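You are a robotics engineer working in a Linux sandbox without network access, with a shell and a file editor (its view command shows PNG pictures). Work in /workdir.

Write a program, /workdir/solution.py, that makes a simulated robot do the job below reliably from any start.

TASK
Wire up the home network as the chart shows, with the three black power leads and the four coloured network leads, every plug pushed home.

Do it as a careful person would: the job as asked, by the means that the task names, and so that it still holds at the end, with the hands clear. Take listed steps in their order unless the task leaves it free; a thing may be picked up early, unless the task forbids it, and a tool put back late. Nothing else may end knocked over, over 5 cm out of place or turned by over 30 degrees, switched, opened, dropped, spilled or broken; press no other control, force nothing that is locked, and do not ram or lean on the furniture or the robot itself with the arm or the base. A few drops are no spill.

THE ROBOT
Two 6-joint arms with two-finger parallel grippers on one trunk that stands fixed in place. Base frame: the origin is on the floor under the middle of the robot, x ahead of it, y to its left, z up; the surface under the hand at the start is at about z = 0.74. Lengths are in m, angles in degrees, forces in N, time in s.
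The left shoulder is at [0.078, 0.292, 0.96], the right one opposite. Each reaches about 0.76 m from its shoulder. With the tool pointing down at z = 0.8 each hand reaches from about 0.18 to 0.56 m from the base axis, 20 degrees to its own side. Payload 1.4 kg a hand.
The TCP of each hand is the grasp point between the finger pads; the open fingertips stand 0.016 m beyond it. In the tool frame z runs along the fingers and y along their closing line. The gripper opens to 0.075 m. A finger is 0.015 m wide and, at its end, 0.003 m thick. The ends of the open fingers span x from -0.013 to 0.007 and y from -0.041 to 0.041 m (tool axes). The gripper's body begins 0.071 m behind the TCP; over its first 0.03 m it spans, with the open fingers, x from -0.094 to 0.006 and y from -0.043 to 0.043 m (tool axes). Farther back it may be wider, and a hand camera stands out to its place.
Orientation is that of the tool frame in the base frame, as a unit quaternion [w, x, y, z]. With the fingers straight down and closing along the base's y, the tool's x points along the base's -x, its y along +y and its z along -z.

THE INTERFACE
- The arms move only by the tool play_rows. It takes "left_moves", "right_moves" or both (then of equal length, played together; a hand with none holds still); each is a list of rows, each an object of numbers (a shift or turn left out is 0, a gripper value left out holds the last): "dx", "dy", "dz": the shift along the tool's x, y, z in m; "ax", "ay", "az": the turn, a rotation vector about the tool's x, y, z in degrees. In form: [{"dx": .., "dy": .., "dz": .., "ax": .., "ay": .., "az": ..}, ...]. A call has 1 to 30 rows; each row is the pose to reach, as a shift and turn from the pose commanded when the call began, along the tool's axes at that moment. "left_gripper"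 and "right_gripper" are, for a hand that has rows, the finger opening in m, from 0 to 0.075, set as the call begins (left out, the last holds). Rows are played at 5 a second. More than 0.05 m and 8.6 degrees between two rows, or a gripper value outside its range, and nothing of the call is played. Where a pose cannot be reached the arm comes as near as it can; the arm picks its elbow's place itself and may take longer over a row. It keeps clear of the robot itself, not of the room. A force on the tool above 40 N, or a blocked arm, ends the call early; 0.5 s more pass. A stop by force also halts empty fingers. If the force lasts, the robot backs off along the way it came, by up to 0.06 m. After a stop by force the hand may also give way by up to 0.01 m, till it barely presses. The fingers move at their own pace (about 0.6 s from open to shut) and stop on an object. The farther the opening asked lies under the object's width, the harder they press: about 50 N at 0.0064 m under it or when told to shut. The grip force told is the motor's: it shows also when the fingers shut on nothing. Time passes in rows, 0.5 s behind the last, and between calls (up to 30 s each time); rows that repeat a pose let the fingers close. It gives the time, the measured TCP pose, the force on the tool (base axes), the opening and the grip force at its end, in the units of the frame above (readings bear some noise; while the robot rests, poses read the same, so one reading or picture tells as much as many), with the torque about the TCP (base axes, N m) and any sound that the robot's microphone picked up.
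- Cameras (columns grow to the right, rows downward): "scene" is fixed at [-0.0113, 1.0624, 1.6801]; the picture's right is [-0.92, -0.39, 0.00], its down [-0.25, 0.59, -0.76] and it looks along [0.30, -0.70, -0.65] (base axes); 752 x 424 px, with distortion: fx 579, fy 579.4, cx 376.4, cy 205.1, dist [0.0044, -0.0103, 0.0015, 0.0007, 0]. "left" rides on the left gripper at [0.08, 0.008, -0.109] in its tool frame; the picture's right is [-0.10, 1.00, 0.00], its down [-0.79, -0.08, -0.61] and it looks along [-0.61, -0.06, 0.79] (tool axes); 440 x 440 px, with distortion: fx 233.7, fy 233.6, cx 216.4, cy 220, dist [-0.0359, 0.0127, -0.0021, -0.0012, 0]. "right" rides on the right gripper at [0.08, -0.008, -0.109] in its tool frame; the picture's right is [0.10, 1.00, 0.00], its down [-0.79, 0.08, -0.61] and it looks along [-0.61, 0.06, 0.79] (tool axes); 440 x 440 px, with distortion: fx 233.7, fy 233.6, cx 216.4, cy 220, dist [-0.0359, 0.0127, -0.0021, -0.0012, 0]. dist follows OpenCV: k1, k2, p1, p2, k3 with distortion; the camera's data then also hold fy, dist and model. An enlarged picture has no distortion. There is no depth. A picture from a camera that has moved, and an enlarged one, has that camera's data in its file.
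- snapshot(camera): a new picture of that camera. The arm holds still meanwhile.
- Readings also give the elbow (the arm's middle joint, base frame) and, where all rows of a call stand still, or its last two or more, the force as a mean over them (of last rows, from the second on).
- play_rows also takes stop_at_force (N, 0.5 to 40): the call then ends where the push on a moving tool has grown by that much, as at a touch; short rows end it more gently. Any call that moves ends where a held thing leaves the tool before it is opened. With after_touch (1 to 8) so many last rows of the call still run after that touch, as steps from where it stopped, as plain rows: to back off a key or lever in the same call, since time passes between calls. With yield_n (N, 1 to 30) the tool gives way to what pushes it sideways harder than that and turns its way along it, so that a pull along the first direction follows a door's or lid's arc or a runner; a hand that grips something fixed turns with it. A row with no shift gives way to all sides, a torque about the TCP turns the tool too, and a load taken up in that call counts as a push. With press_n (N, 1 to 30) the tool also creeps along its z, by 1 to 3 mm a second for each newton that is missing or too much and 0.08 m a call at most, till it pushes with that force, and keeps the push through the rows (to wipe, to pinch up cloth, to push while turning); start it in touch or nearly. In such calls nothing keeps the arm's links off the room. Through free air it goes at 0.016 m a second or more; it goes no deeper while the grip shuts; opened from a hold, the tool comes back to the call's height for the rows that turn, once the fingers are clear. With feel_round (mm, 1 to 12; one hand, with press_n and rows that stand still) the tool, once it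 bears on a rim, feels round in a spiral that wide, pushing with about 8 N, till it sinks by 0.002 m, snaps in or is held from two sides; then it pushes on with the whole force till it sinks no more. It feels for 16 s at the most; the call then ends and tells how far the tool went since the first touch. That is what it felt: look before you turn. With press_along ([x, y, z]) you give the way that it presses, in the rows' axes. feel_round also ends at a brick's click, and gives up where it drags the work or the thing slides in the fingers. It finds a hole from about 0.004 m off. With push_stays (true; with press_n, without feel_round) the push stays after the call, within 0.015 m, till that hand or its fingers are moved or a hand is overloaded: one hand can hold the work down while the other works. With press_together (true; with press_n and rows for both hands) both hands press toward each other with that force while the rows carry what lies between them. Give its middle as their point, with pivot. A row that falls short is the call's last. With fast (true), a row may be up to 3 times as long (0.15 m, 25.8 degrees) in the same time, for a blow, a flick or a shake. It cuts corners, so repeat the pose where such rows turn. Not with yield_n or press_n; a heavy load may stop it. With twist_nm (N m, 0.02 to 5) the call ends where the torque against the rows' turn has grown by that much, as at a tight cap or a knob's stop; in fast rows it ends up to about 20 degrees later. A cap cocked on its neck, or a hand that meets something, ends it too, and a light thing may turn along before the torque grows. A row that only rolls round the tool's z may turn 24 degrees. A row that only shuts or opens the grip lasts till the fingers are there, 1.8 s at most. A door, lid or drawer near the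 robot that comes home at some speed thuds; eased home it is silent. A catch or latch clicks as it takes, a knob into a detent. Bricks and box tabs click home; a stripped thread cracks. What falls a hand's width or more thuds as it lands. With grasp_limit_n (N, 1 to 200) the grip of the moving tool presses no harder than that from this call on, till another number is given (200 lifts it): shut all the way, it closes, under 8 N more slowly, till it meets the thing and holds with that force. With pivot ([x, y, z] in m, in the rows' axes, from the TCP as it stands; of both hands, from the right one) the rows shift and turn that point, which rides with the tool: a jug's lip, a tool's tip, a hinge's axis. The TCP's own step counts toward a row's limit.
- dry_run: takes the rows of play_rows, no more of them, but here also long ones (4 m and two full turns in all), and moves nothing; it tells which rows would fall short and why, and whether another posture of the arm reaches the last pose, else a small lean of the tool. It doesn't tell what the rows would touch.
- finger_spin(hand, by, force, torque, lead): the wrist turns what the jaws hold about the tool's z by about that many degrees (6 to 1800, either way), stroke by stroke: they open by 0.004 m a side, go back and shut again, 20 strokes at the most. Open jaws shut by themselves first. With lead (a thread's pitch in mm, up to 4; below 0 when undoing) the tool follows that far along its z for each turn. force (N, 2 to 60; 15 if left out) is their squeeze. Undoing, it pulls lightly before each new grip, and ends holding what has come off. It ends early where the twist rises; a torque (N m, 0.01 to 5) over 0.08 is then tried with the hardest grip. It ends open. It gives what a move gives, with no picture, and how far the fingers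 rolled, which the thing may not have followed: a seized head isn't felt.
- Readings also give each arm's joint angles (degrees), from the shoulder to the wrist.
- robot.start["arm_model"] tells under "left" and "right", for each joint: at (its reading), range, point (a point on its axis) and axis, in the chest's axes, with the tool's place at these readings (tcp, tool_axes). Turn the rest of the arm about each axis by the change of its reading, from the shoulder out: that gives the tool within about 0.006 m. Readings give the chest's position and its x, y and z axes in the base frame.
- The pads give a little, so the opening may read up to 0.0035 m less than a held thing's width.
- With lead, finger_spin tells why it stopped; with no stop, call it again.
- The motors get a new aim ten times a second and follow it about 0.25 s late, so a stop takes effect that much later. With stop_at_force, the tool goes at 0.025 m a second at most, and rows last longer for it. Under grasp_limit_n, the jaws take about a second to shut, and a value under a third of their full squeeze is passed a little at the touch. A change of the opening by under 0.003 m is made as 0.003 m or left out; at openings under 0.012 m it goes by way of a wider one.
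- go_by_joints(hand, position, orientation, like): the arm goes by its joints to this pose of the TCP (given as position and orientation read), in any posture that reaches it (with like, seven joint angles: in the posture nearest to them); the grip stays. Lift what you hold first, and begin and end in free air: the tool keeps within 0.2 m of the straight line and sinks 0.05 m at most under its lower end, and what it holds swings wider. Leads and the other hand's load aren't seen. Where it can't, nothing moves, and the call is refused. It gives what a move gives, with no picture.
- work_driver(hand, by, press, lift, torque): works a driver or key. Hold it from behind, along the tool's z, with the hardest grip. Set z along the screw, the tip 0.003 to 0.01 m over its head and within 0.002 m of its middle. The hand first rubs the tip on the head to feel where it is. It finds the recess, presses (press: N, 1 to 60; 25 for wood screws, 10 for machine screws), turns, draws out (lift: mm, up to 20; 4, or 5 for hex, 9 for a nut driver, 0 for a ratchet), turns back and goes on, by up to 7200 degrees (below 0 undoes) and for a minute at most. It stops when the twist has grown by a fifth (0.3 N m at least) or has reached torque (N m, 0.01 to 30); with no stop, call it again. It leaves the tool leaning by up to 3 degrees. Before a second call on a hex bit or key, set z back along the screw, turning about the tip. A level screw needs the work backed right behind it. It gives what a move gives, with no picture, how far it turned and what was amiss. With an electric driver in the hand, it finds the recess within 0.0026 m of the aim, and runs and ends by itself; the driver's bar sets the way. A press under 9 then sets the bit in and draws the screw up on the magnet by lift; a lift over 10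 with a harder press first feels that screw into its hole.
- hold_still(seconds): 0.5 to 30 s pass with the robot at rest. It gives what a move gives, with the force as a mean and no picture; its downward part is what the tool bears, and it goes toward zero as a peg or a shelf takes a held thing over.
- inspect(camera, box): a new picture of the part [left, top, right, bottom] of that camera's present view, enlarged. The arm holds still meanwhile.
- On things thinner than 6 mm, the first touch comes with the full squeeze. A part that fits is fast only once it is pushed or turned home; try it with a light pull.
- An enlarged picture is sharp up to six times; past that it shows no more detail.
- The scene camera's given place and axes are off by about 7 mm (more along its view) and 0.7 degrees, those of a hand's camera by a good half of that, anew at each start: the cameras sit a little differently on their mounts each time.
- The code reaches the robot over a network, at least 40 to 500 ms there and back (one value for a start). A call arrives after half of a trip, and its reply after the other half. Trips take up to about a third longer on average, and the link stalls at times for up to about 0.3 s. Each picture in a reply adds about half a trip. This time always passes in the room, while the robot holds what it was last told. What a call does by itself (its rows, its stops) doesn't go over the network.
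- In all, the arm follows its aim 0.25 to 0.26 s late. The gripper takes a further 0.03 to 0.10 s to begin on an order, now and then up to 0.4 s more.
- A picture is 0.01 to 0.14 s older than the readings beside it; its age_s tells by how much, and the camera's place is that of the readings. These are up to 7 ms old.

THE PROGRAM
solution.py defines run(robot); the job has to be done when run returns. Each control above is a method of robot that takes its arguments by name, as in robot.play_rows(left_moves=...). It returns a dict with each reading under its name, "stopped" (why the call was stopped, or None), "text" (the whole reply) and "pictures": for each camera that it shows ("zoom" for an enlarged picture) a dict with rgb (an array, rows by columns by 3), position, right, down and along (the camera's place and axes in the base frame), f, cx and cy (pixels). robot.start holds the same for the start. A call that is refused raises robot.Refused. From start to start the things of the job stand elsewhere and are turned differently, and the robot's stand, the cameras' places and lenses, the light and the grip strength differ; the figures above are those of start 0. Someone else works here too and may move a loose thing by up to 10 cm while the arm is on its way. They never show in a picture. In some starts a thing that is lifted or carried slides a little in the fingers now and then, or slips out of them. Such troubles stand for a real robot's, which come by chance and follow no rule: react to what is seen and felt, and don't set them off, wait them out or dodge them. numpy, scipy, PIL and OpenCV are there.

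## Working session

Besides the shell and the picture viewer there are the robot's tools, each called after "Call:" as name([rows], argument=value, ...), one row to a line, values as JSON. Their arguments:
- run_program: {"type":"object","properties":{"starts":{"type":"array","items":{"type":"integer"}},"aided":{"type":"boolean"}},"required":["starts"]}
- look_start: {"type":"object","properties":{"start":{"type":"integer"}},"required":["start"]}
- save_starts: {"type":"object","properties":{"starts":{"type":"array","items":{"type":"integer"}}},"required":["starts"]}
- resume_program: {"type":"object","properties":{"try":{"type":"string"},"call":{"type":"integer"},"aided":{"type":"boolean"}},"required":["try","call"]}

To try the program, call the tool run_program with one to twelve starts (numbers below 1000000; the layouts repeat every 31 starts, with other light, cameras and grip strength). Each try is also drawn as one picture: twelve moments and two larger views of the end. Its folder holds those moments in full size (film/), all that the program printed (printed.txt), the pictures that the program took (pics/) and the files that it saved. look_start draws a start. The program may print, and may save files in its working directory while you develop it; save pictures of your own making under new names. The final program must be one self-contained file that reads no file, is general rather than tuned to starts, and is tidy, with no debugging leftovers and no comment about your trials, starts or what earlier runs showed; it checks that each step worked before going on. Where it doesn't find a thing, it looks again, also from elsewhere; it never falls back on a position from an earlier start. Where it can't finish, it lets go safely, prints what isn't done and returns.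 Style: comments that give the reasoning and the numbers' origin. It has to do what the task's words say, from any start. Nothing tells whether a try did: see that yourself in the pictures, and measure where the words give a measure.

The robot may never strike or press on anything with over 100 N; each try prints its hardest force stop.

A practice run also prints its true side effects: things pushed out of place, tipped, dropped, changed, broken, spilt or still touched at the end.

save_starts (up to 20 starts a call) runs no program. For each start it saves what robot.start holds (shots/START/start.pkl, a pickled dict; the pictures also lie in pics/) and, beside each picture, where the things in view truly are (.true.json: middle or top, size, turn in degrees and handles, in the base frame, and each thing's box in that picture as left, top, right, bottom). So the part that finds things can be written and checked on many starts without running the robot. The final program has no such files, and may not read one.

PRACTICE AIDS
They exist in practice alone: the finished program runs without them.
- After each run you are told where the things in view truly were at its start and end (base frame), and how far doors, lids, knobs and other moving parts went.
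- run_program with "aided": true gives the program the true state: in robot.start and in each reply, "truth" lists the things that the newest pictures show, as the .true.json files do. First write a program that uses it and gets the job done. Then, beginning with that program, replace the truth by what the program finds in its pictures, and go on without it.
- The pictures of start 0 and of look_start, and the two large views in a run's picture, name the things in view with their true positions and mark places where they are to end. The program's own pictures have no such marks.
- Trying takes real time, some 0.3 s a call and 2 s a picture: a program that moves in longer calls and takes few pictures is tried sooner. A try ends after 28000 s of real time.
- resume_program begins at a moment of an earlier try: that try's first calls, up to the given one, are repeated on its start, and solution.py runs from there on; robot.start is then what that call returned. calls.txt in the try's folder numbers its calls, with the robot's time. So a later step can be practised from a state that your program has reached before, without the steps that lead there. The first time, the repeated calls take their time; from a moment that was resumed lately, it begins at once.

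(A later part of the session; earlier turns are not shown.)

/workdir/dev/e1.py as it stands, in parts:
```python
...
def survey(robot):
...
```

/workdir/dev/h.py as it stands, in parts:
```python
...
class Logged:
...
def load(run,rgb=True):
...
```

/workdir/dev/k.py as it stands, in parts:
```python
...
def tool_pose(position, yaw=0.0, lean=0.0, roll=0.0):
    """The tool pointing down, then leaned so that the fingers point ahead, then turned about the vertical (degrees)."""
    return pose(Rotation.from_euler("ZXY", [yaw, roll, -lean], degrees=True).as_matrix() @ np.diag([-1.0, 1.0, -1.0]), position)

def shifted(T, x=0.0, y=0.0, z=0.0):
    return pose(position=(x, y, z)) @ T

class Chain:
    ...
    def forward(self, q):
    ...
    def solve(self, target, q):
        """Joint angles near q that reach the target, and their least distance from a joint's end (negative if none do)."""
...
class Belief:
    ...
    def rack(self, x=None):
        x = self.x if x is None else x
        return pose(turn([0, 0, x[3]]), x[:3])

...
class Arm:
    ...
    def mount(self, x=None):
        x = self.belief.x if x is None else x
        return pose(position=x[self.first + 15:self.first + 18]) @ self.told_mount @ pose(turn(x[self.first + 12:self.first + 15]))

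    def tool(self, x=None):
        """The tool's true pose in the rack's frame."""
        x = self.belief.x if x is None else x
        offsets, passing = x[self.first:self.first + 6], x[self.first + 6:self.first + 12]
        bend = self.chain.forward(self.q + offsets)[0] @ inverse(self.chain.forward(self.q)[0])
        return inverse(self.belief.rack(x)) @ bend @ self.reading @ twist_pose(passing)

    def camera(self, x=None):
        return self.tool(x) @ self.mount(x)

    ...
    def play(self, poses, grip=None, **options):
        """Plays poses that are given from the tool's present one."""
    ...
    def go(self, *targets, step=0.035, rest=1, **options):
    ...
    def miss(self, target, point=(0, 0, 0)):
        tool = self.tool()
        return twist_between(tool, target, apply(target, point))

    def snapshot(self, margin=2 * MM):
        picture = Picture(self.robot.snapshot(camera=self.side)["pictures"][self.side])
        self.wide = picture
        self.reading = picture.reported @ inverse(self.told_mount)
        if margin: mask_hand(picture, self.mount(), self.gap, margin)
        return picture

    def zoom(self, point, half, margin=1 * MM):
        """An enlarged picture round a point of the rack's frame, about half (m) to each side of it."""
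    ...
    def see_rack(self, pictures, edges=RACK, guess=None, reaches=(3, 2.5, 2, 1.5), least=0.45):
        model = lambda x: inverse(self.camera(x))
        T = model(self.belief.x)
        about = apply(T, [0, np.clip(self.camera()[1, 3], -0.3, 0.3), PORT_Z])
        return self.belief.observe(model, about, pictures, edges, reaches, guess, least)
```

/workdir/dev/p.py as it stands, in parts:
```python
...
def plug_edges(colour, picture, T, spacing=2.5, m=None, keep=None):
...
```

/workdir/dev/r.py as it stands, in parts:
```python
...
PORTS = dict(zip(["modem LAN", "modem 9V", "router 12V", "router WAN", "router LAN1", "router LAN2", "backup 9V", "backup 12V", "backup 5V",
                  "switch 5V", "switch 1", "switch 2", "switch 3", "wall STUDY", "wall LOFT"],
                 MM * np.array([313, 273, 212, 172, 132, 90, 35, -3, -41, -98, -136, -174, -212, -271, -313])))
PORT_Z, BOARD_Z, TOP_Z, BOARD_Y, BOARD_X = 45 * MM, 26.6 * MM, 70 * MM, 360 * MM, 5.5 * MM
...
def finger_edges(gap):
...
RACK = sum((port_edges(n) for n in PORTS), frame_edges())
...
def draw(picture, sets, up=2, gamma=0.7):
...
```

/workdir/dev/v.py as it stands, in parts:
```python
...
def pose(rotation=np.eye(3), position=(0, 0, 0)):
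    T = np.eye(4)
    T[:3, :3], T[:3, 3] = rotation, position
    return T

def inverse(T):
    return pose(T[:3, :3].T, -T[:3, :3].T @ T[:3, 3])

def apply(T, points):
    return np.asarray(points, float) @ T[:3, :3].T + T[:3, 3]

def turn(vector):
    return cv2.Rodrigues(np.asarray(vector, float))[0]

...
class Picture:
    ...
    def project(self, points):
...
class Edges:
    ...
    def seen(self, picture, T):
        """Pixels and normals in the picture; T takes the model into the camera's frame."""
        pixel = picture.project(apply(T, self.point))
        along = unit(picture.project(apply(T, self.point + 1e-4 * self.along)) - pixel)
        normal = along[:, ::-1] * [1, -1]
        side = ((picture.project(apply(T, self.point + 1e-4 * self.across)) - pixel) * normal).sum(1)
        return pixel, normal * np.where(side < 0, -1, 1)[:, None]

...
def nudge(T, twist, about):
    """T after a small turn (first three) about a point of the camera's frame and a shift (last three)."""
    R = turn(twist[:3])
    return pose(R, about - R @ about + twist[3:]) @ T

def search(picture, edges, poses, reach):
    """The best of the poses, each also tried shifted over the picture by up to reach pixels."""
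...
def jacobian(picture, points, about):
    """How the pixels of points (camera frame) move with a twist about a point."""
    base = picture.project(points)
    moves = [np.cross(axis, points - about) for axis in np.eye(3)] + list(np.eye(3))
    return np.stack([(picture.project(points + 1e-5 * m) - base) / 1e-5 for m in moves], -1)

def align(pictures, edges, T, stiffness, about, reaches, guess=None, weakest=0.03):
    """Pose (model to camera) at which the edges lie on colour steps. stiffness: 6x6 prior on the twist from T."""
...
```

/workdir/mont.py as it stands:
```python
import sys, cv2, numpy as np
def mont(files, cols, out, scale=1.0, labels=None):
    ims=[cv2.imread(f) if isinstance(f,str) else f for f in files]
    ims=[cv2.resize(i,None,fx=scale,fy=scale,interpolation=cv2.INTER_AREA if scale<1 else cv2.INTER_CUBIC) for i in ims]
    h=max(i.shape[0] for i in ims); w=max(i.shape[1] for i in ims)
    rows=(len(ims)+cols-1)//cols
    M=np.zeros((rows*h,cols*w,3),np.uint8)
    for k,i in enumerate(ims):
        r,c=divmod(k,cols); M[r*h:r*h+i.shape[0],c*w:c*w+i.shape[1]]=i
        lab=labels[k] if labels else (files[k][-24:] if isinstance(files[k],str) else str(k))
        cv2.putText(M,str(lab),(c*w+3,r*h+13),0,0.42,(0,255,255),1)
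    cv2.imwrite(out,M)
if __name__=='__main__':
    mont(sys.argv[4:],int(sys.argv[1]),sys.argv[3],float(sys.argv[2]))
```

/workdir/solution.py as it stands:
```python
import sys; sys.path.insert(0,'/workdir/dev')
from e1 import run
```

```bash
cd /workdir; cat >> dev/p.py <<'E'

PLUG_MIDDLE = np.array([-12 * MM, 0, 0])

def fit_plug(picture, T, colour, spread, reach=0, turns=(0,)):
    """Plug to camera, from a guess T and its spread (turns about, then shifts along the plug's own axes)."""
    about, axes = apply(T, PLUG_MIDDLE), np.kron(np.eye(2), T[:3, :3])
    stiffness = 0.5 * axes @ np.diag(1 / np.asarray(spread) ** 2) @ axes.T
    scale = picture.focal[0] / np.linalg.norm(about) * MM
    guess, edges = T, plug_edges(colour, picture, T, max(2.5, scale))
    if reach:
        best, pixel, inside = search(picture, edges, [nudge(T, np.r_[T[:3, 2] * a, 0, 0, 0], about) for a in turns], int(reach / MM * scale))
        if inside.any():
            J = jacobian(picture, apply(best, edges.point[inside]), about).reshape(-1, 6)
            shift = (pixel - edges.seen(picture, best)[0])[inside].ravel()
            guess = nudge(best, np.linalg.solve(J.T @ J + 30 * stiffness, J.T @ shift), about)
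    for size in (1.5, 1.0, 0.6):
        edges = plug_edges(colour, picture, guess, max(2.5, 0.7 * scale))
        guess, hits, share, information = align([picture], edges, T, stiffness, about, [max(1.5, size * scale)] * 2, guess)
    return guess, share
E
cat >> dev/h.py <<'E'
class _P(pickle.Pickler):
    def persistent_id(s,o): return 'robot' if isinstance(o,Logged) else None
def checkpoint(robot,obj,tag=''):
    with open(f'ck_{robot.n:04d}.pkl','wb') as f: _P(f).dump(obj)
    print('checkpoint',robot.n,tag)
def restore(robot,run,n):
    class U(pickle.Unpickler):
        def persistent_load(s,i): return robot
    if robot is not None: robot.n=n
    return U(open(f'/workdir/runs/{run}/ck_{n:04d}.pkl','rb')).load()
E
cat > dev/e2.py <<'E'
from h import Logged, checkpoint, restore
from e1 import *
import k as K
def save(name,im): cv2.imwrite(name,im[...,::-1])
def say(a,tag,t=None):
    r=a.reply; extra=[l for l in r['text'].split('\n') if not l.startswith(('left_','right_','clock','chest')) and 'joints allow' not in l]
    print(f"#{a.robot.n} {tag} tcp {np.round(a.tool()[:3,3]*1e3,1)}", '' if t is None else f"miss {np.round(a.miss(t)[3:]*1e3,1)} {np.round(np.degrees(a.miss(t)[:3]),1)}", 'F',a.force,'gap',a.gap,r[a.side+'_finger_force'],r['stopped'],extra)
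def settle(a,t,tol=(1.0,0.6,0.6),tries=6):
    for i in range(tries):
        m=a.miss(t)
        if (abs(m[3:])<np.array(tol)*MM).all(): return i
        T=a.tool(); a.go(nudge(T,-0.6*m,T[:3,3]))
    return -1
def flat(x,y,yaw): return pose(turn([0,0,yaw]),[x,y,6*MM])
GRIP=tool_pose([-20*MM,0,12.6*MM],0,35)
def fmt(T): return f"{np.round(T[:3,3]*1e3,1)} {np.round(Rotation.from_matrix(T[:3,:3]).as_euler('ZYX',degrees=True),1)}"
def look_plug(a,colour,plug,spread,reach,turns=(0,),tag='',rack=True):
    p=a.snapshot()
    if rack: a.see_rack([p])
    z=a.zoom(apply(plug,PLUG_MIDDLE),0.04); C=a.camera()
    T,share=fit_plug(z,inverse(C)@plug,colour,spread,reach,turns)
    save(f'dbg_{a.robot.n:03d}.png',draw(z,[(plug_edges(colour,z,T),T,(255,255,255)),(RACK,inverse(C),(255,0,255)),(finger_edges(a.gap),inverse(a.mount()),(0,255,255))],1))
    print(f'#{a.robot.n} plug',tag,fmt(C@T),'in hand',fmt(GRIP@inverse(a.tool())@C@T),round(share,2)); return C@T
def side_view(a,b,tag):
    im=a.robot.snapshot(camera='scene')['pictures']['scene']; p=Picture(im); px=p.project(apply(inverse(p.reported)@a.belief.rack()@a.tool(),[0,0,0.016]))
    x,y=np.round(px).astype(int); save(f'scn_{a.robot.n:03d}.png',a.robot.inspect(camera='scene',box=[int(x-60),int(y-40),int(x+60),int(y+40)])['pictures']['zoom']['rgb'])
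def run(robot):
    robot=Logged(robot); K.DEBUG=False; B,arms=survey(robot); K.DEBUG=True
    checkpoint(robot,(B,arms)); a,b=arms
    a.go(tool_pose([-0.1,0.38,0.08],0,35),grip=0.03); a.see_rack([a.snapshot()])
    t=tool_pose([-0.1,0.38,0.026],0,35); a.go(t); settle(a,t); say(a,'above',t)
    for i in range(12):
        a.play([pose(position=a.tool()[:3,:3].T@[0,0,-1.2*MM])]*3); say(a,'down')
    a.go(tool_pose([-0.1,0.38,0.06],0,35))
    c=apply(inverse(B.rack()),[0.426,0.309,0.746]); yaw=np.radians(4); plug=flat(c[0]+0.0053,c[1],yaw)
    a.go(shifted(plug@GRIP,z=0.03))
    plug=look_plug(a,'red',plug,[0.02,0.02,0.15,5*MM,5*MM,0.7*MM],8*MM,(-0.1,0,0.1))
    plug=flat(*plug[:2,3],np.arctan2(plug[1,0],plug[0,0])); t=plug@GRIP
    a.go(shifted(t,z=0.012)); print(settle(a,shifted(t,z=0.012))); a.go(t); say(a,'down',t); print(settle(a,t)); say(a,'down',t)
    plug=look_plug(a,'red',plug,[0.02,0.02,0.05,2*MM,2*MM,0.7*MM],3*MM); side_view(a,b,'')
    a.play([np.eye(4)]*4,grip=0); say(a,'shut',t)
    plug=look_plug(a,'red',plug,[0.02,0.02,0.05,2*MM,2*MM,0.7*MM],3*MM); held=inverse(a.tool())@plug
    a.go(shifted(t,z=0.04)); say(a,'up')
    plug=look_plug(a,'red',a.tool()@held,[0.02,0.05,0.02,2*MM,1*MM,2*MM],3*MM); side_view(a,b,''); held=inverse(a.tool())@plug
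    port=pose(position=[0,PORTS['modem LAN'],PORT_Z])
    a.go(shifted(port,x=-0.035,z=0.01)@inverse(held))
    plug=look_plug(a,'red',a.tool()@held,[0.02,0.05,0.02,2*MM,1*MM,2*MM],3*MM); side_view(a,b,''); held=inverse(a.tool())@plug
    checkpoint(robot,(B,arms,held))
E
sed -i 's/e1/e2/' solution.py; cd dev; python3 -c "import e2"
```

```text
(no output)
```

Call:
run_program(starts=[5])

```text
start 5: the program ran to its end; ended at 115 s after 93 calls; force stops 0; side effects: nw red a is still touched; picture: runs/009_start5/film.png
truly, at the start (base frame, m): network lead middle [0.324, 0.278, 0.743]; network plug middle [0.426, 0.309, 0.746], turned -86.0 degrees; network plug middle [0.43, 0.256, 0.746], turned -87.0 degrees; power lead middle [0.336, 0.2, 0.743]; power plug middle [0.443, 0.203, 0.746], turned -104.0 degrees; power plug middle [0.43, 0.15, 0.746], turned -104.0 degrees; power lead middle [0.32, 0.099, 0.743]; power plug middle [0.426, 0.099, 0.746], turned -105.0 degrees; power plug middle [0.413, 0.046, 0.746], turned -105.0 degrees; network lead middle [0.285, -0.019, 0.743]; network plug middle [0.389, 0.01, 0.746], turned -89.0 degrees; network plug middle [0.389, -0.044, 0.746], turned -89.0 degrees; power lead middle [0.318, -0.117, 0.743]; power plug middle [0.423, -0.096, 0.746], turned -93.0 degrees; power plug middle [0.42, -0.15, 0.746], turned -93.0 degrees; network lead middle [0.318, -0.245, 0.743]
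truly, at the end (base frame, m): network lead middle [0.345, 0.29, 0.767]; network plug middle [0.46, 0.294, 0.797], turned -89.0 degrees; network plug middle [0.431, 0.253, 0.748], turned -92.0 degrees; power lead middle [0.336, 0.2, 0.743]; power plug middle [0.443, 0.203, 0.746], turned -104.0 degrees; power plug middle [0.43, 0.15, 0.746], turned -104.0 degrees; power lead middle [0.32, 0.099, 0.743]; power plug middle [0.426, 0.099, 0.746], turned -105.0 degrees; power plug middle [0.413, 0.046, 0.746], turned -105.0 degrees; network lead middle [0.285, -0.019, 0.743]; network plug middle [0.389, 0.01, 0.746], turned -89.0 degrees; network plug middle [0.389, -0.044, 0.746], turned -89.0 degrees; power lead middle [0.318, -0.117, 0.743]; power plug middle [0.423, -0.096, 0.746], turned -93.0 degrees; power plug middle [0.42, -0.15, 0.746], turned -93.0 degrees; network lead middle [0.318, -0.245, 0.743]
  0.01  0.79  1.03 -0.12] [ 0.9  1.8 -5.7]
checkpoint 50 
   observe hits 115 share 0.83 surprise 6.8 [-0.1   0.12  0.54] [ 1.2 -0.5  0.3] True
#56 above tcp [-99.3 379.6  25.6] miss [ 0.7 -0.4 -0.4] [-0.  -0.2  0. ] F [ 0.8  0.2 -2.7] gap 0.03 0.2 None []
#57 down tcp [-100.   379.4   25.8]  F [0.2 0.9 0. ] gap 0.03 0.1 None []
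#58 down tcp [-100.5  380.    25.2]  F [-0.4 -0.1  1.8] gap 0.03 0.1 None []
#59 down tcp [-101.1  379.7   24.4]  F [-0.4 -1.   1.3] gap 0.03 0.0 None []
#60 down tcp [-101.3  379.3   22.8]  F [-0.3 -0.4  1.4] gap 0.03 0.1 None []
#61 down tcp [-101.3  379.3   21.6]  F [-0.6  0.   0.7] gap 0.03 0.1 None []
#62 down tcp [-101.2  379.5   20.8]  F [-0.7 -0.5  1.5] gap 0.03 0.0 None []
#63 down tcp [-101.   379.    19.4]  F [-1.1  0.1  0.9] gap 0.03 0.0 None []
#64 down tcp [-100.9  379.2   18.1]  F [-0.9 -0.6  1.3] gap 0.03 0.1 None []
#65 down tcp [-101.1  379.5   17. ]  F [-8.5 -0.3 14.8] gap 0.03 0.0 None []
#66 down tcp [-101.1  379.6   16.7]  F [-10.4  -1.   17.8] gap 0.03 0.0 None []
#67 down tcp [-101.2  379.5   16.3]  F [-14.2  -1.5  25.6] gap 0.03 0.0 None []
#68 down tcp [-101.7  379.3   15.3]  F [-17.1  -2.3  32.4] gap 0.03 0.0 None []
   observe hits 115 share 0.89 surprise 3.3 [-0.1   0.1   0.15] [ 1.2 -0.3  0.2] True
#72 plug  [-69.8 331.3   6.4] [ 3.8  0.8 -0.5] in hand [ -7.    5.1 -31.2] [ 0.5  1.  -0.4] 0.97
1
#75 down tcp [-90.3 329.8  19.6] miss [-0.5 -0.2  1. ] [ 0.  -0.2  0. ] F [0.1 0.3 1.7] gap 0.03 0.0 None []
1
#76 down tcp [-90.5 330.4  18.8] miss [-0.7  0.4  0.2] [-0.   0.   0.2] F [-1.8 -0.4  1.3] gap 0.03 0.1 None []
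   observe hits 99 share 0.93 surprise 4.8 [-0.09 -0.01 -0.08] [ 1.1 -0.1  0.3] True
#78 plug  [-69.1 331.6   6.5] [4.1 0.5 0.3] in hand [1.9 0.7 0.1] [0.3 0.5 0.2] 0.94
#81 shut tcp [-89.7 330.1  19. ] miss [0.1 0.2 0.4] [ 0.1 -0.1  0.1] F [-0.5 -0.5  0.6] gap 0.0128 53.5 None []
   observe hits 85 share 0.88 surprise 2.1 [-0.03  0.01 -0.03] [0.2 0.3 0.2] True
#83 plug  [-68.7 331.4   6.7] [ 4.   0.7 -0.3] in hand [ 1.4  0.  -0.4] [ 0.1  0.7 -0.4] 0.8
#84 up tcp [-89.8 329.7  55.7]  F [ 0.3  0.3 -2.2] gap 0.0128 53.2 None []
   observe hits 119 share 0.89 surprise 1.2 [-0.14  0.05  0.03] [0.1 0.4 0. ] True
#86 plug  [-69.3 331.   43.1] [ 3.8  0.8 -0.6] in hand [ 0.7  0.  -0.2] [-0.1  0.6 -0.7] 0.89
   observe hits 127 share 0.89 surprise 10.5 [-0.03 -0.05  0.17] [-1.7 -0.3 -0.1] True
#91 plug  [-32.9 315.3  57. ] [ 0.2 -0.2 -0.1] in hand [ 1.4 -0.1 -0.4] [-0.3  0.8 -0.6] 0.85
checkpoint 93
```

```bash
cd /workdir; python3 mont.py 4 1.0 tmp/a.png runs/009_start5/dbg_* runs/009_start5/scn_*; python3 -c "
import cv2;print(cv2.imread('tmp/a.png').shape)"; python3 mont.py 3 1.3 tmp/a.png runs/009_start5/dbg_*;  python3 mont.py 3 0.9 tmp/b.png runs/009_start5/scn_*
```

```text
(880, 3008, 3)
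```

View /workdir/tmp/a.png

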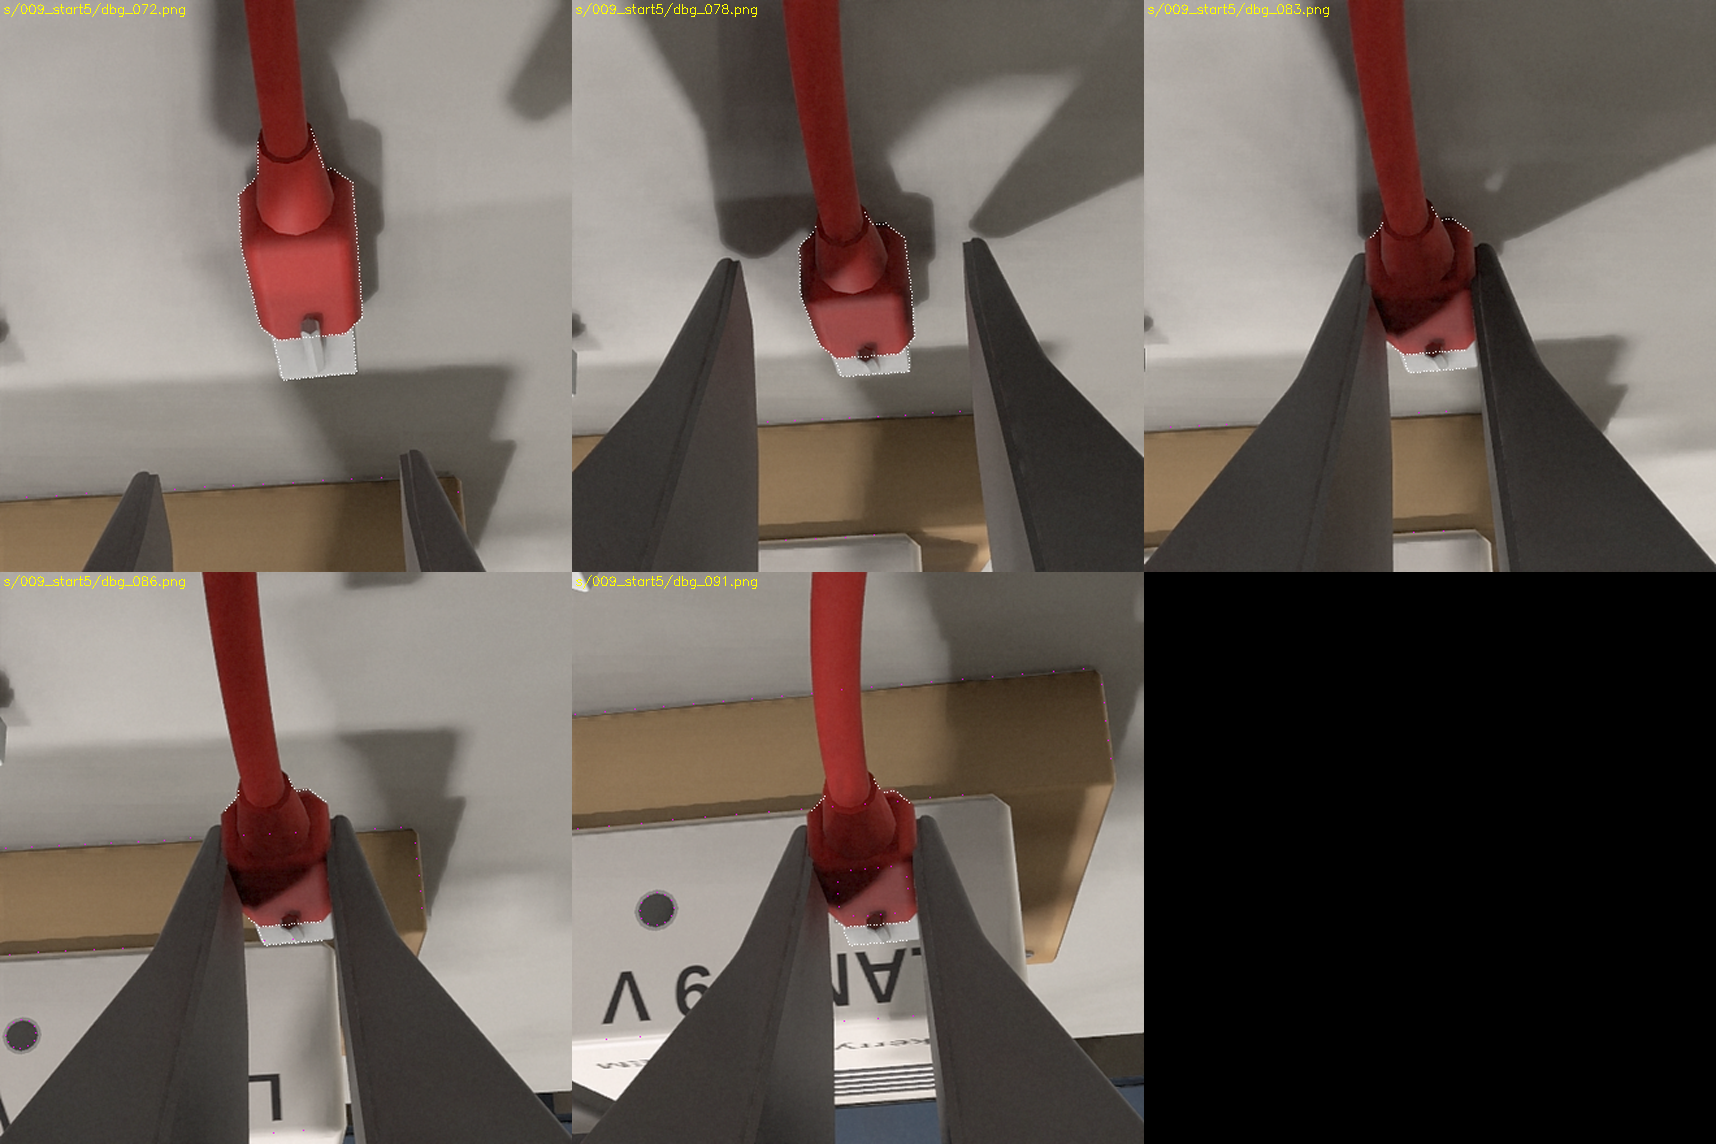

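View /workdir/tmp/b.png

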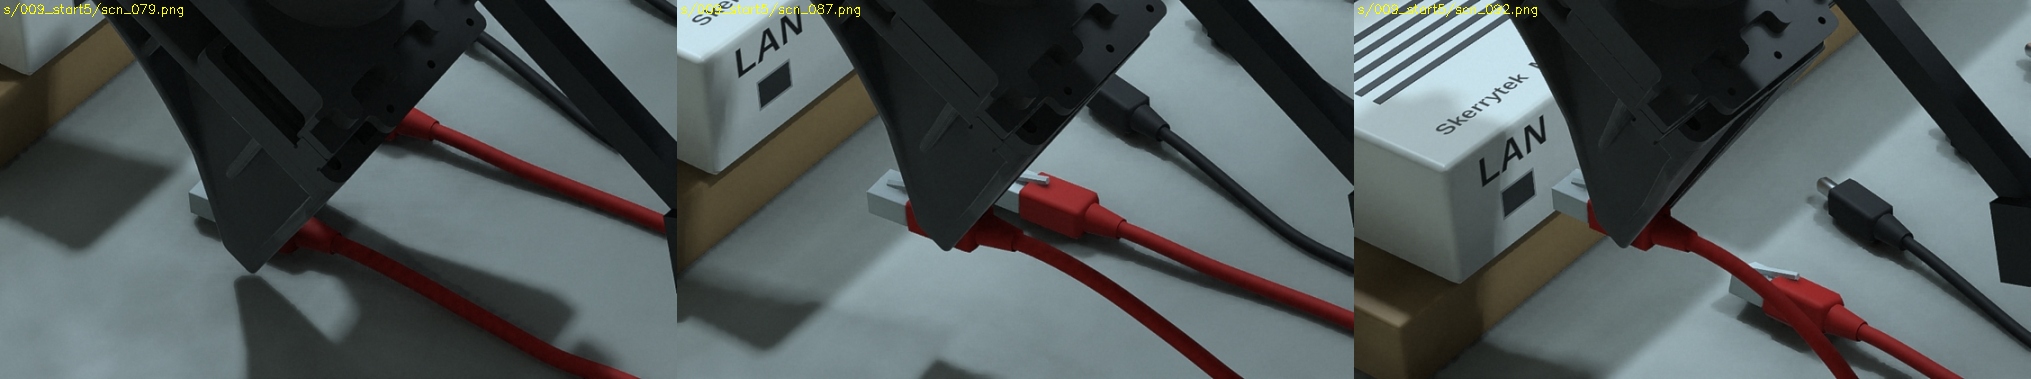

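```bash
cd /workdir; cat > dev/e3.py <<'E'
from e2 import *
def fwd(a,d): return pose(position=a.tool()[:3,:3].T@np.array(d)*MM)
def run(robot):
    robot=Logged(robot); B,arms,held=restore(robot,'009_start5',93); a,b=arms
    port=pose(position=[0,PORTS['modem LAN'],PORT_Z])
    def where(tag):
        r=a.reply; extra=[l for l in r['text'].split('\n') if not l.startswith(('left_','right_','clock','chest')) and 'joints allow' not in l]
        print(f'#{robot.n}',tag,fmt(inverse(port)@a.tool()@held),a.force,r['stopped'],extra)
    for dy,dz in((0,0),(1.5,0),(0,1.5),(0,-1.5),(-2.5,0),(0,2.5),(0,-2.5)):
        t=shifted(port,-0.016,dy*MM,dz*MM)@inverse(held); a.go(shifted(t,-0.003)); settle(a,t); where(f'== {dy} {dz}')
        a.play([fwd(a,[k*2,0,0]) for k in range(1,6)]+[fwd(a,[10,0,0])]*2,stop_at_force=20); where('push')
        a.play([fwd(a,[-14,0,0])]*2)
    t=shifted(port,-0.016)@inverse(held); settle(a,t)
    plug=look_plug(a,'red',a.tool()@held,[0.02,0.05,0.02,2*MM,1*MM,2*MM],3*MM); held=inverse(a.tool())@plug
    t=shifted(port,-0.016)@inverse(held); settle(a,t)
    for i in range(11):
        a.play([fwd(a,[2,0,0])]*3); where('in')
        if a.force[0]<-32: break
    side_view(a,b,''); look_plug(a,'red',a.tool()@held,[0.02,0.05,0.02,2*MM,1*MM,2*MM],3*MM)
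    for i in range(4):
        a.play([fwd(a,[-2,0,0])]*3); where('out')
        if a.force[0]>12: break
    checkpoint(robot,(B,arms,held))
E
sed -i 's/e2/e3/' solution.py; cd dev; python3 -c "import e3"
```

```text
(no output)
```

Call:
resume_program(try="009_start5", call=93)

```text
start 5: the program ran to its end; ended at 202 s after 67 calls; force stops 0; side effects: nw red a is still touched; picture: runs/010_start5/film.png
truly, at the start (base frame, m): network lead middle [0.324, 0.278, 0.743]; network plug middle [0.426, 0.309, 0.746], turned -86.0 degrees; network plug middle [0.43, 0.256, 0.746], turned -87.0 degrees; power lead middle [0.336, 0.2, 0.743]; power plug middle [0.443, 0.203, 0.746], turned -104.0 degrees; power plug middle [0.43, 0.15, 0.746], turned -104.0 degrees; power lead middle [0.32, 0.099, 0.743]; power plug middle [0.426, 0.099, 0.746], turned -105.0 degrees; power plug middle [0.413, 0.046, 0.746], turned -105.0 degrees; network lead middle [0.285, -0.019, 0.743]; network plug middle [0.389, 0.01, 0.746], turned -89.0 degrees; network plug middle [0.389, -0.044, 0.746], turned -89.0 degrees; power lead middle [0.318, -0.117, 0.743]; power plug middle [0.423, -0.096, 0.746], turned -93.0 degrees; power plug middle [0.42, -0.15, 0.746], turned -93.0 degrees; network lead middle [0.318, -0.245, 0.743]
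truly, at the end (base frame, m): network lead middle [0.376, 0.281, 0.757]; network plug middle [0.488, 0.291, 0.785], turned -89.0 degrees; network plug middle [0.466, 0.238, 0.747], turned -95.0 degrees; power lead middle [0.336, 0.2, 0.743]; power plug middle [0.443, 0.203, 0.746], turned -104.0 degrees; power plug middle [0.43, 0.15, 0.746], turned -104.0 degrees; power lead middle [0.32, 0.099, 0.743]; power plug middle [0.426, 0.099, 0.746], turned -105.0 degrees; power plug middle [0.413, 0.046, 0.746], turned -105.0 degrees; network lead middle [0.285, -0.019, 0.743]; network plug middle [0.389, 0.01, 0.746], turned -89.0 degrees; network plug middle [0.389, -0.044, 0.746], turned -89.0 degrees; power lead middle [0.318, -0.117, 0.743]; power plug middle [0.423, -0.096, 0.746], turned -93.0 degrees; power plug middle [0.42, -0.15, 0.746], turned -93.0 degrees; network lead middle [0.318, -0.245, 0.743]
#96 == 0 0 [-16.2   0.2   0.2] [-0.3  0.1  0.1] [-1.2 -0.8  0.3] None []
#97 push [-9.4 -0.5 -0. ] [-0.3  0.4  0. ] [-1.9  0.2  0.4] None []
#103 == 1.5 0 [-15.9   1.9   0.3] [-0.1  0.  -0.1] [-1.5 -0.1  1.4] None []
#104 push [-7.8  1.7 -0.4] [-0.1  0.4 -0. ] [-2.5 -0.2  0.6] None []
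#110 == 0 1.5 [-16.2  -0.    1.9] [ 0.1 -0.   0.2] [-1.5  0.6  1.1] None []
#111 push [-9.3  0.1  1.2] [0.1 0.2 0.2] [-2.  -0.1  0.4] None []
#116 == 0 -1.5 [-15.8  -0.   -1.3] [ 0.  -0.1 -0. ] [-2.2  0.5  0.4] None []
#117 push [-7.7  0.2 -2. ] [0.  0.2 0.1] [-8.6  0.1  8.7] None []
#121 == -2.5 0 [-16.3  -2.6   0.5] [ 0.1 -0.  -0.1] [-3.2 -0.4  1.3] None []
#122 push [-9.2 -3.  -0.8] [ 0.1  0.7 -0.1] [-0.2  0.4  0.9] None []
#127 == 0 2.5 [-15.5  -0.2   2.5] [-0.2 -0.1 -0.2] [-2.8  0.6 -0.2] None []
#128 push [-9.2 -0.2  1.4] [-0.2  0.6 -0.2] [-1.6 -1.1 -0.4] None []
#132 == 0 -2.5 [-15.5  -0.5  -2.3] [-0.1 -0.1  0. ] [-2.7  0.5  1. ] None []
#133 push [-7.6 -0.5 -1.9] [-0.1  0.4  0.2] [-8.3 -0.6  8.5] None []
   observe hits 103 share 0.88 surprise 4.8 [-0.14  0.22  0.15] [1.2 0.8 0.3] True
#139 plug  [-16.4 312.6  44.3] [ 0.3 -0.1  0.5] in hand [ 2.   0.  -0.6] [-0.   0.5 -0. ] 0.82
#142 in [-12.6  -0.2   1.8] [ 0.  -0.2 -0.2] [ 0.1 -0.1 -0.3] None []
#143 in [-10.9  -0.1   2.8] [ 0.  -0.3 -0.2] [-1.7 -0.4  0.6] None []
#144 in [-9.3 -0.2  1.9] [ 0.  -0.2 -0.1] [-2.1  0.   0.3] None []
#145 in [-9.1  0.   1. ] [ 0.   0.1 -0.1] [-3.3 -0.2  0.2] None []
#146 in [-8.9  0.   0.3] [ 0.   0.6 -0.1] [-3.4  0.2  0.9] None []
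#147 in [-8.7  0.   0.2] [ 0.   0.9 -0.1] [-2.  -1.1  0.2] None []
#148 in [-7.7  0.5 -0.6] [ 0.   1.3 -0.1] [-4.   0.6 -0.7] None []
#149 in [-5.8  0.4 -1.3] [0.1 1.5 0. ] [-4.9 -0.9  0.9] None []
#150 in [-5.7  0.4 -1.1] [0.1 1.8 0. ] [-4.5 -0.3  1.5] None []
#151 in [-4.9  0.2 -1.4] [ 0.   2.1 -0.1] [-5.8  1.1  5.1] None []
#152 in [-4.3  0.2 -1.6] [ 0.   2.5 -0.1] [-8.5  0.3  5. ] None []
   observe hits 98 share 0.88 surprise 5.1 [-0.08  0.1   0.  ] [ 0.7 -0.1  0.7] True
#156 plug  [ -5.4 312.7  44.1] [-0.3  3.4 -0.1] in hand [ 1.7  0.1 -0.5] [-0.2  1.4 -0.1] 0.78
#157 out [-4.9 -1.1 -1.2] [-0.1  2.3 -0.1] [-3.1  0.   5.6] None []
#158 out [-5.1 -0.7 -1.3] [-0.1  1.8 -0.1] [-2.2 -0.2  5.5] None []
#159 out [-5.1 -0.  -1.1] [-0.1  1.6 -0.1] [-0.7 -0.4  2.9] None []
#160 out [-5.4  0.  -1.1] [-0.1  1.  -0.1] [-0.2 -0.7  1.7] None []
checkpoint 160
```

```bash
cd /workdir; cat > dev/e3.py <<'E'
from e2 import *
def fwd(a,d): return pose(position=a.tool()[:3,:3].T@np.array(d)*MM)
def run(robot):
    robot=Logged(robot); B,arms,held=restore(robot,'009_start5',93); a,b=arms
    port=pose(position=[0,PORTS['modem LAN'],PORT_Z])
    def where(tag):
        r=a.reply; extra=[l for l in r['text'].split('\n') if not l.startswith(('left_','right_','clock','chest')) and 'joints allow' not in l]
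        print(f'#{robot.n}',tag,fmt(inverse(port)@a.tool()@held),a.force,r['stopped'],extra)
    t=shifted(port,-0.016)@inverse(held); a.go(t); settle(a,t); where('standoff')
    for i in range(22):
        x=(a.tool()@held)[0,3]
        a.go(shifted(port,x+0.003)@inverse(held),rest=2); where('in')
        if a.force[0]<-28: break
    side_view(a,b,''); look_plug(a,'red',a.tool()@held,[0.02,0.05,0.02,2*MM,1*MM,2*MM],3*MM)
    for i in range(22):
        x=(a.tool()@held)[0,3]
        a.go(shifted(port,x-0.004)@inverse(held),rest=2); where('out')
        if a.force[0]>12 or x<-0.012: break
    checkpoint(robot,(B,arms,held))
E
```

```text
(no output)
```

Call:
resume_program(try="009_start5", call=93)

```text
start 5: the program ran to its end; ended at 177 s after 47 calls; force stops 0; side effects: nw red a is still touched; picture: runs/011_start5/film.png
truly, at the start (base frame, m): network lead middle [0.324, 0.278, 0.743]; network plug middle [0.426, 0.309, 0.746], turned -86.0 degrees; network plug middle [0.43, 0.256, 0.746], turned -87.0 degrees; power lead middle [0.336, 0.2, 0.743]; power plug middle [0.443, 0.203, 0.746], turned -104.0 degrees; power plug middle [0.43, 0.15, 0.746], turned -104.0 degrees; power lead middle [0.32, 0.099, 0.743]; power plug middle [0.426, 0.099, 0.746], turned -105.0 degrees; power plug middle [0.413, 0.046, 0.746], turned -105.0 degrees; network lead middle [0.285, -0.019, 0.743]; network plug middle [0.389, 0.01, 0.746], turned -89.0 degrees; network plug middle [0.389, -0.044, 0.746], turned -89.0 degrees; power lead middle [0.318, -0.117, 0.743]; power plug middle [0.423, -0.096, 0.746], turned -93.0 degrees; power plug middle [0.42, -0.15, 0.746], turned -93.0 degrees; network lead middle [0.318, -0.245, 0.743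]
truly, at the end (base frame, m): network lead middle [0.373, 0.275, 0.756]; network plug middle [0.479, 0.293, 0.786], turned -89.0 degrees; network plug middle [0.471, 0.235, 0.746], turned -99.0 degrees; power lead middle [0.336, 0.2, 0.743]; power plug middle [0.443, 0.203, 0.746], turned -104.0 degrees; power plug middle [0.43, 0.15, 0.746], turned -104.0 degrees; power lead middle [0.32, 0.099, 0.743]; power plug middle [0.426, 0.099, 0.746], turned -105.0 degrees; power plug middle [0.413, 0.046, 0.746], turned -105.0 degrees; network lead middle [0.285, -0.019, 0.743]; network plug middle [0.389, 0.01, 0.746], turned -89.0 degrees; network plug middle [0.389, -0.044, 0.746], turned -89.0 degrees; power lead middle [0.318, -0.117, 0.743]; power plug middle [0.423, -0.096, 0.746], turned -93.0 degrees; power plug middle [0.42, -0.15, 0.746], turned -93.0 degrees; network lead middle [0.318, -0.245, 0.743]
[]
#104 in [-7.2  0.2 -1.3] [-0.1  0.7 -0. ] [-7.6 -0.3  7.6] None []
#105 in [-7.   0.2 -1.5] [ 0.   0.7 -0.1] [-8.9  0.7  9.1] None []
#106 in [-6.7 -0.6 -1.3] [-0.1  0.4 -0. ] [-7.5  0.   9.3] None []
#107 in [-4.9  0.6 -0.7] [ 0.2  0.2 -0. ] [-4.6  0.2  3.8] None []
#108 in [-1.7  0.5 -0.7] [ 0.2 -0.  -0. ] [-7.2 -0.1  4.7] None []
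#109 in [-1.5 -0.2 -0.5] [0.2 0.1 0. ] [-9.1  0.   2.9] None []
#110 in [-0.5  1.  -0.8] [0.1 0.7 0. ] [-12.2  -0.3   6.8] None []
#111 in [-0.2 -0.3 -0.8] [-0.3  0.7  0. ] [-11.4   0.3   7.7] None []
#112 in [ 0.4 -0.3 -0.8] [-0.2  0.7  0.1] [-13.5   0.2   8.7] None []
#113 in [ 1.4  0.9 -1.2] [0.1 0.7 0.1] [-17.1  -0.9  11.9] None []
#114 in [ 1.6  0.6 -1.3] [-0.1  0.5  0.1] [-13.6  -0.7  14.8] None []
#115 in [ 1.9 -1.1 -1. ] [-0.2  0.5  0.1] [-18.    0.7  13.1] None []
#116 in [ 5.7  0.4 -0.6] [ 0.1 -0.4  0. ] [-14.    0.2   7.3] None ['heard: snap']
#117 in [ 5.8  0.2 -0.7] [0.2 0.2 0.1] [-16.4   0.1  10.3] None []
#118 in [ 6.   0.3 -0.7] [0.  1.  0.1] [-17.4   1.6  10.4] None []
#119 in [ 6.1 -0.  -0.9] [0.1 1.  0.2] [-18.5   0.   13.5] None []
#120 in [ 6.5  1.1 -1.2] [ 0.1  1.  -0.1] [-18.4   0.6  19.6] None []
   observe hits 96 share 0.88 surprise 28.2 [-0.23  0.19 -0.14] [1.9 1.  2.7] True
#124 plug  [  5.2 312.7  43.6] [ 1.2 -1.9  0.2] in hand [ 3.1  0.1 -0.5] [ 0.9 -2.3 -0.5] 0.75
#125 out [ 3.6 -0.6 -1.3] [-0.1 -1.  -0.2] [-14.8  -0.3  15.1] None []
#126 out [ 3.6 -1.3 -0.1] [-0.2 -1.  -0.1] [-11.4  -0.2   3. ] None []
#127 out [ 3.8 -0.3  0.4] [-0.1 -1.  -0.3] [-4.7 -0.6 -0.4] None []
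#128 out [ 3.3 -0.   1.3] [-0.1 -0.7 -0.3] [ 1.5 -0.7 -9.9] None []
#129 out [ 3.1 -0.5  1.3] [-0.1 -1.1 -0.2] [ 4.4  0.2 -9.8] None []
#130 out [ 2.9 -1.3  1.8] [-0.2 -0.9 -0.1] [  7.6   0.5 -14.6] None []
#131 out [ 2.7 -0.3  1.6] [-0.1 -0.9 -0.1] [  4.5   0.1 -15. ] None []
#132 out [ 2.2 -0.9  1.2] [-0.2 -0.6 -0.1] [  8.5   0.  -15.6] None []
#133 out [ 1.8 -0.4  1.3] [ 0.3 -0.9 -0.1] [ 10.6   0.1 -16.1] None []
#134 out [-0.1 -0.2  1.5] [ 0.3 -0.9 -0.1] [ 10.6   0.  -17.5] None []
#135 out [-4.7  1.3  1.3] [-0.   0.3 -0. ] [  4.5  -0.8 -10.8] None []
#136 out [-9.6 -0.5  1.2] [-0.2  0.3  0.2] [ 2.4 -0.2 -4.3] None ['heard: pop']
#137 out [-10.8   0.4   2.4] [ 0.1 -0.5  0.2] [ 0.1 -0.4 -1.8] None []
#138 out [-10.9  -0.1   1.7] [ 0.  -1.   0.1] [-0.7 -0.5 -1.7] None []
#139 out [-12.1   1.4   1.9] [ 0.1 -0.8  0. ] [-1.   0.2 -0.3] None []
#140 out [-16.2  -0.2   0.3] [-0.1  0.1  0.1] [ 2.6  0.3 -0.7] None []
checkpoint 140
```

```bash
cd /workdir; python3 mont.py 2 1.3 tmp/a.png runs/011_start5/dbg_* runs/011_start5/scn_*; head -12 runs/011_start5/printed.txt
cat > dev/t10.py <<'E'
import sys; sys.path[:0]=['/workdir/dev']
from h import load,q2R,restore; from k import *
np.set_printoptions(suppress=True,linewidth=170,precision=2)
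B,arms,held=restore(None,'009_start5',93); a=arms[0]
for run in('009','010','011'):
    L=[(k,r) for n,k,r in load(f'runs/{run}_start5',False) if n=='play_rows' and 'left_moves' in k]
    if run=='009': L=L[-24:-5]
    cmd=None; D=[]
    for k,r in L:
        q=np.radians(r['left_joint angles'])[JOINTS]; T,J=a.chain.forward(q)
        if cmd is None: cmd=T; continue
        w=k['left_moves'][-1]; cmd=cmd@pose(turn(np.radians([w['ax'],w['ay'],w['az']])),[w['dx'],w['dy'],w['dz']])
        qc,_=a.chain.solve(cmd,q); tau=-J.T@np.r_[r['left_ft_torque'],r['left_force']]
        D.append(np.r_[np.degrees(qc-q),tau])
    D=np.array(D)
    print(run,[ (round(np.polyfit(D[:,6+j],np.radians(D[:,j]),1)[0]**-1,1),round(np.corrcoef(D[:,6+j],D[:,j])[0,1],2)) for j in range(6)])
    if run=='011': print(D[::2])
E
python3 dev/t10.py
```

```text
#98 standoff [-15.7  -0.1  -0.2] [-0. -0.  0.] [-0.2  0.6  0.4] None []
#99 in [-11.9   0.1   1.5] [ 0.1 -0.4  0. ] [-2.   0.3  0.3] None []
#100 in [-9.1 -0.2 -0.1] [ 0.1 -0.   0. ] [-2.5 -0.1  0.9] None []
#101 in [-7.8  1.2 -0.8] [ 0.2  0.3 -0. ] [-2.1 -0.3  0.9] None []
#102 in [-7.6 -0.1 -1.3] [0.  1.1 0. ] [-7.4  0.4  5.2] None []
#103 in [-7.5 -0.6 -1.2] [-0.3  0.7  0. ] [-3.6 -0.2  6.1] None []
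#104 in [-7.2  0.2 -1.3] [-0.1  0.7 -0. ] [-7.6 -0.3  7.6] None []
#105 in [-7.   0.2 -1.5] [ 0.   0.7 -0.1] [-8.9  0.7  9.1] None []
#106 in [-6.7 -0.6 -1.3] [-0.1  0.4 -0. ] [-7.5  0.   9.3] None []
#107 in [-4.9  0.6 -0.7] [ 0.2  0.2 -0. ] [-4.6  0.2  3.8] None []
#108 in [-1.7  0.5 -0.7] [ 0.2 -0.  -0. ] [-7.2 -0.1  4.7] None []
#109 in [-1.5 -0.2 -0.5] [0.2 0.1 0. ] [-9.1  0.   2.9] None []
009 [(np.float64(-1455.2), np.float64(-0.09)), (np.float64(388.5), np.float64(0.8)), (np.float64(379.5), np.float64(0.39)), (np.float64(65.5), np.float64(0.32)), (np.float64(-182.4), np.float64(-0.26)), (np.float64(50.2), np.float64(0.43))]
010 [(np.float64(2548.8), np.float64(0.05)), (np.float64(549.9), np.float64(0.33)), (np.float64(463.0), np.float64(0.38)), (np.float64(93.3), np.float64(0.29)), (np.float64(-282.7), np.float64(-0.11)), (np.float64(131.1), np.float64(0.17))]
011 [(np.float64(-601.3), np.float64(-0.21)), (np.float64(346.3), np.float64(0.94)), (np.float64(376.5), np.float64(0.7)), (np.float64(17.4), np.float64(0.86)), (np.float64(109.0), np.float64(0.12)), (np.float64(35.0), np.float64(0.31))]
[[ 0.07 -0.04  0.02 -0.13  0.11  0.29 -0.46 -0.17 -0.54 -0.28  0.21 -0.07]
 [-0.01  0.01 -0.2   0.09 -0.03  0.32  0.06 -0.02  0.56  0.34 -0.02  0.01]
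 [-0.04  0.14 -0.21  0.3  -0.15  0.37  0.09 -0.14 -0.66 -0.34 -0.06  0.05]
 [ 0.06  0.24 -0.43  0.08 -0.21  0.21 -0.14  0.   -0.6  -0.37  0.04 -0.  ]
 [-0.04  0.18  0.06 -2.07 -0.16  0.32 -0.12  1.91  0.37 -0.04  0.03  0.02]
 [ 0.09  0.19  0.05 -3.51  0.14  0.54  0.23  2.26 -0.89 -0.84 -0.09  0.02]
 [ 0.08  0.34 -0.4  -3.78  0.1   0.31  0.04  0.69 -0.83 -0.65 -0.06  0.06]
 [ 0.04  0.31 -0.78 -3.62 -0.04  0.08 -0.11 -0.27 -2.77 -1.62  0.04  0.03]
 [ 0.09  0.49 -0.54 -5.39 -0.05  0.26  0.08  1.34 -2.25 -1.57 -0.04 -0.03]
 [ 0.21  0.49 -0.24 -7.11  0.09  0.66 -0.5   2.16 -3.27 -2.3   0.19 -0.04]
 [ 0.06  0.66 -0.57 -7.83  0.04  0.83  0.07  2.55 -3.24 -2.32 -0.03  0.09]
 [-0.04  0.56 -1.22 -7.08 -0.26  0.67 -0.1   1.64 -3.45 -2.35  0.02  0.02]
 [-0.11  0.64 -0.6  -9.78 -0.47  0.52 -0.23  2.74 -3.23 -2.39  0.15  0.03]
 [ 0.02  0.48 -0.6  -9.6  -0.34  0.44 -0.27  3.72 -1.55 -1.46  0.11  0.02]
 [ 0.01 -0.33 -0.54 -6.77 -0.02  0.52 -0.31 -1.12 -2.18 -1.26  0.13 -0.01]
 [ 0.27 -0.56 -0.52 -4.71  0.55  0.59  0.04 -3.62 -1.45 -0.53 -0.01  0.06]
 [ 0.18 -0.79 -0.38 -2.92  0.68  0.6   0.01 -5.61 -2.82 -1.    0.    0.05]
 [-0.01 -0.97 -0.32 -1.16  0.77  0.38  0.08 -5.16 -0.8   0.09 -0.    0.01]
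 [ 0.2  -0.68 -0.28 -0.99  0.73  0.1  -0.35 -3.74 -1.46 -0.36  0.16 -0.02]
 [ 0.06 -0.15  0.01 -1.57  0.55  0.38 -0.18 -0.75 -0.53 -0.24  0.07  0.  ]
 [ 0.18 -0.09 -0.22  0.26  0.28  0.45  0.08 -0.23 -0.44 -0.2  -0.01 -0.01]]
```

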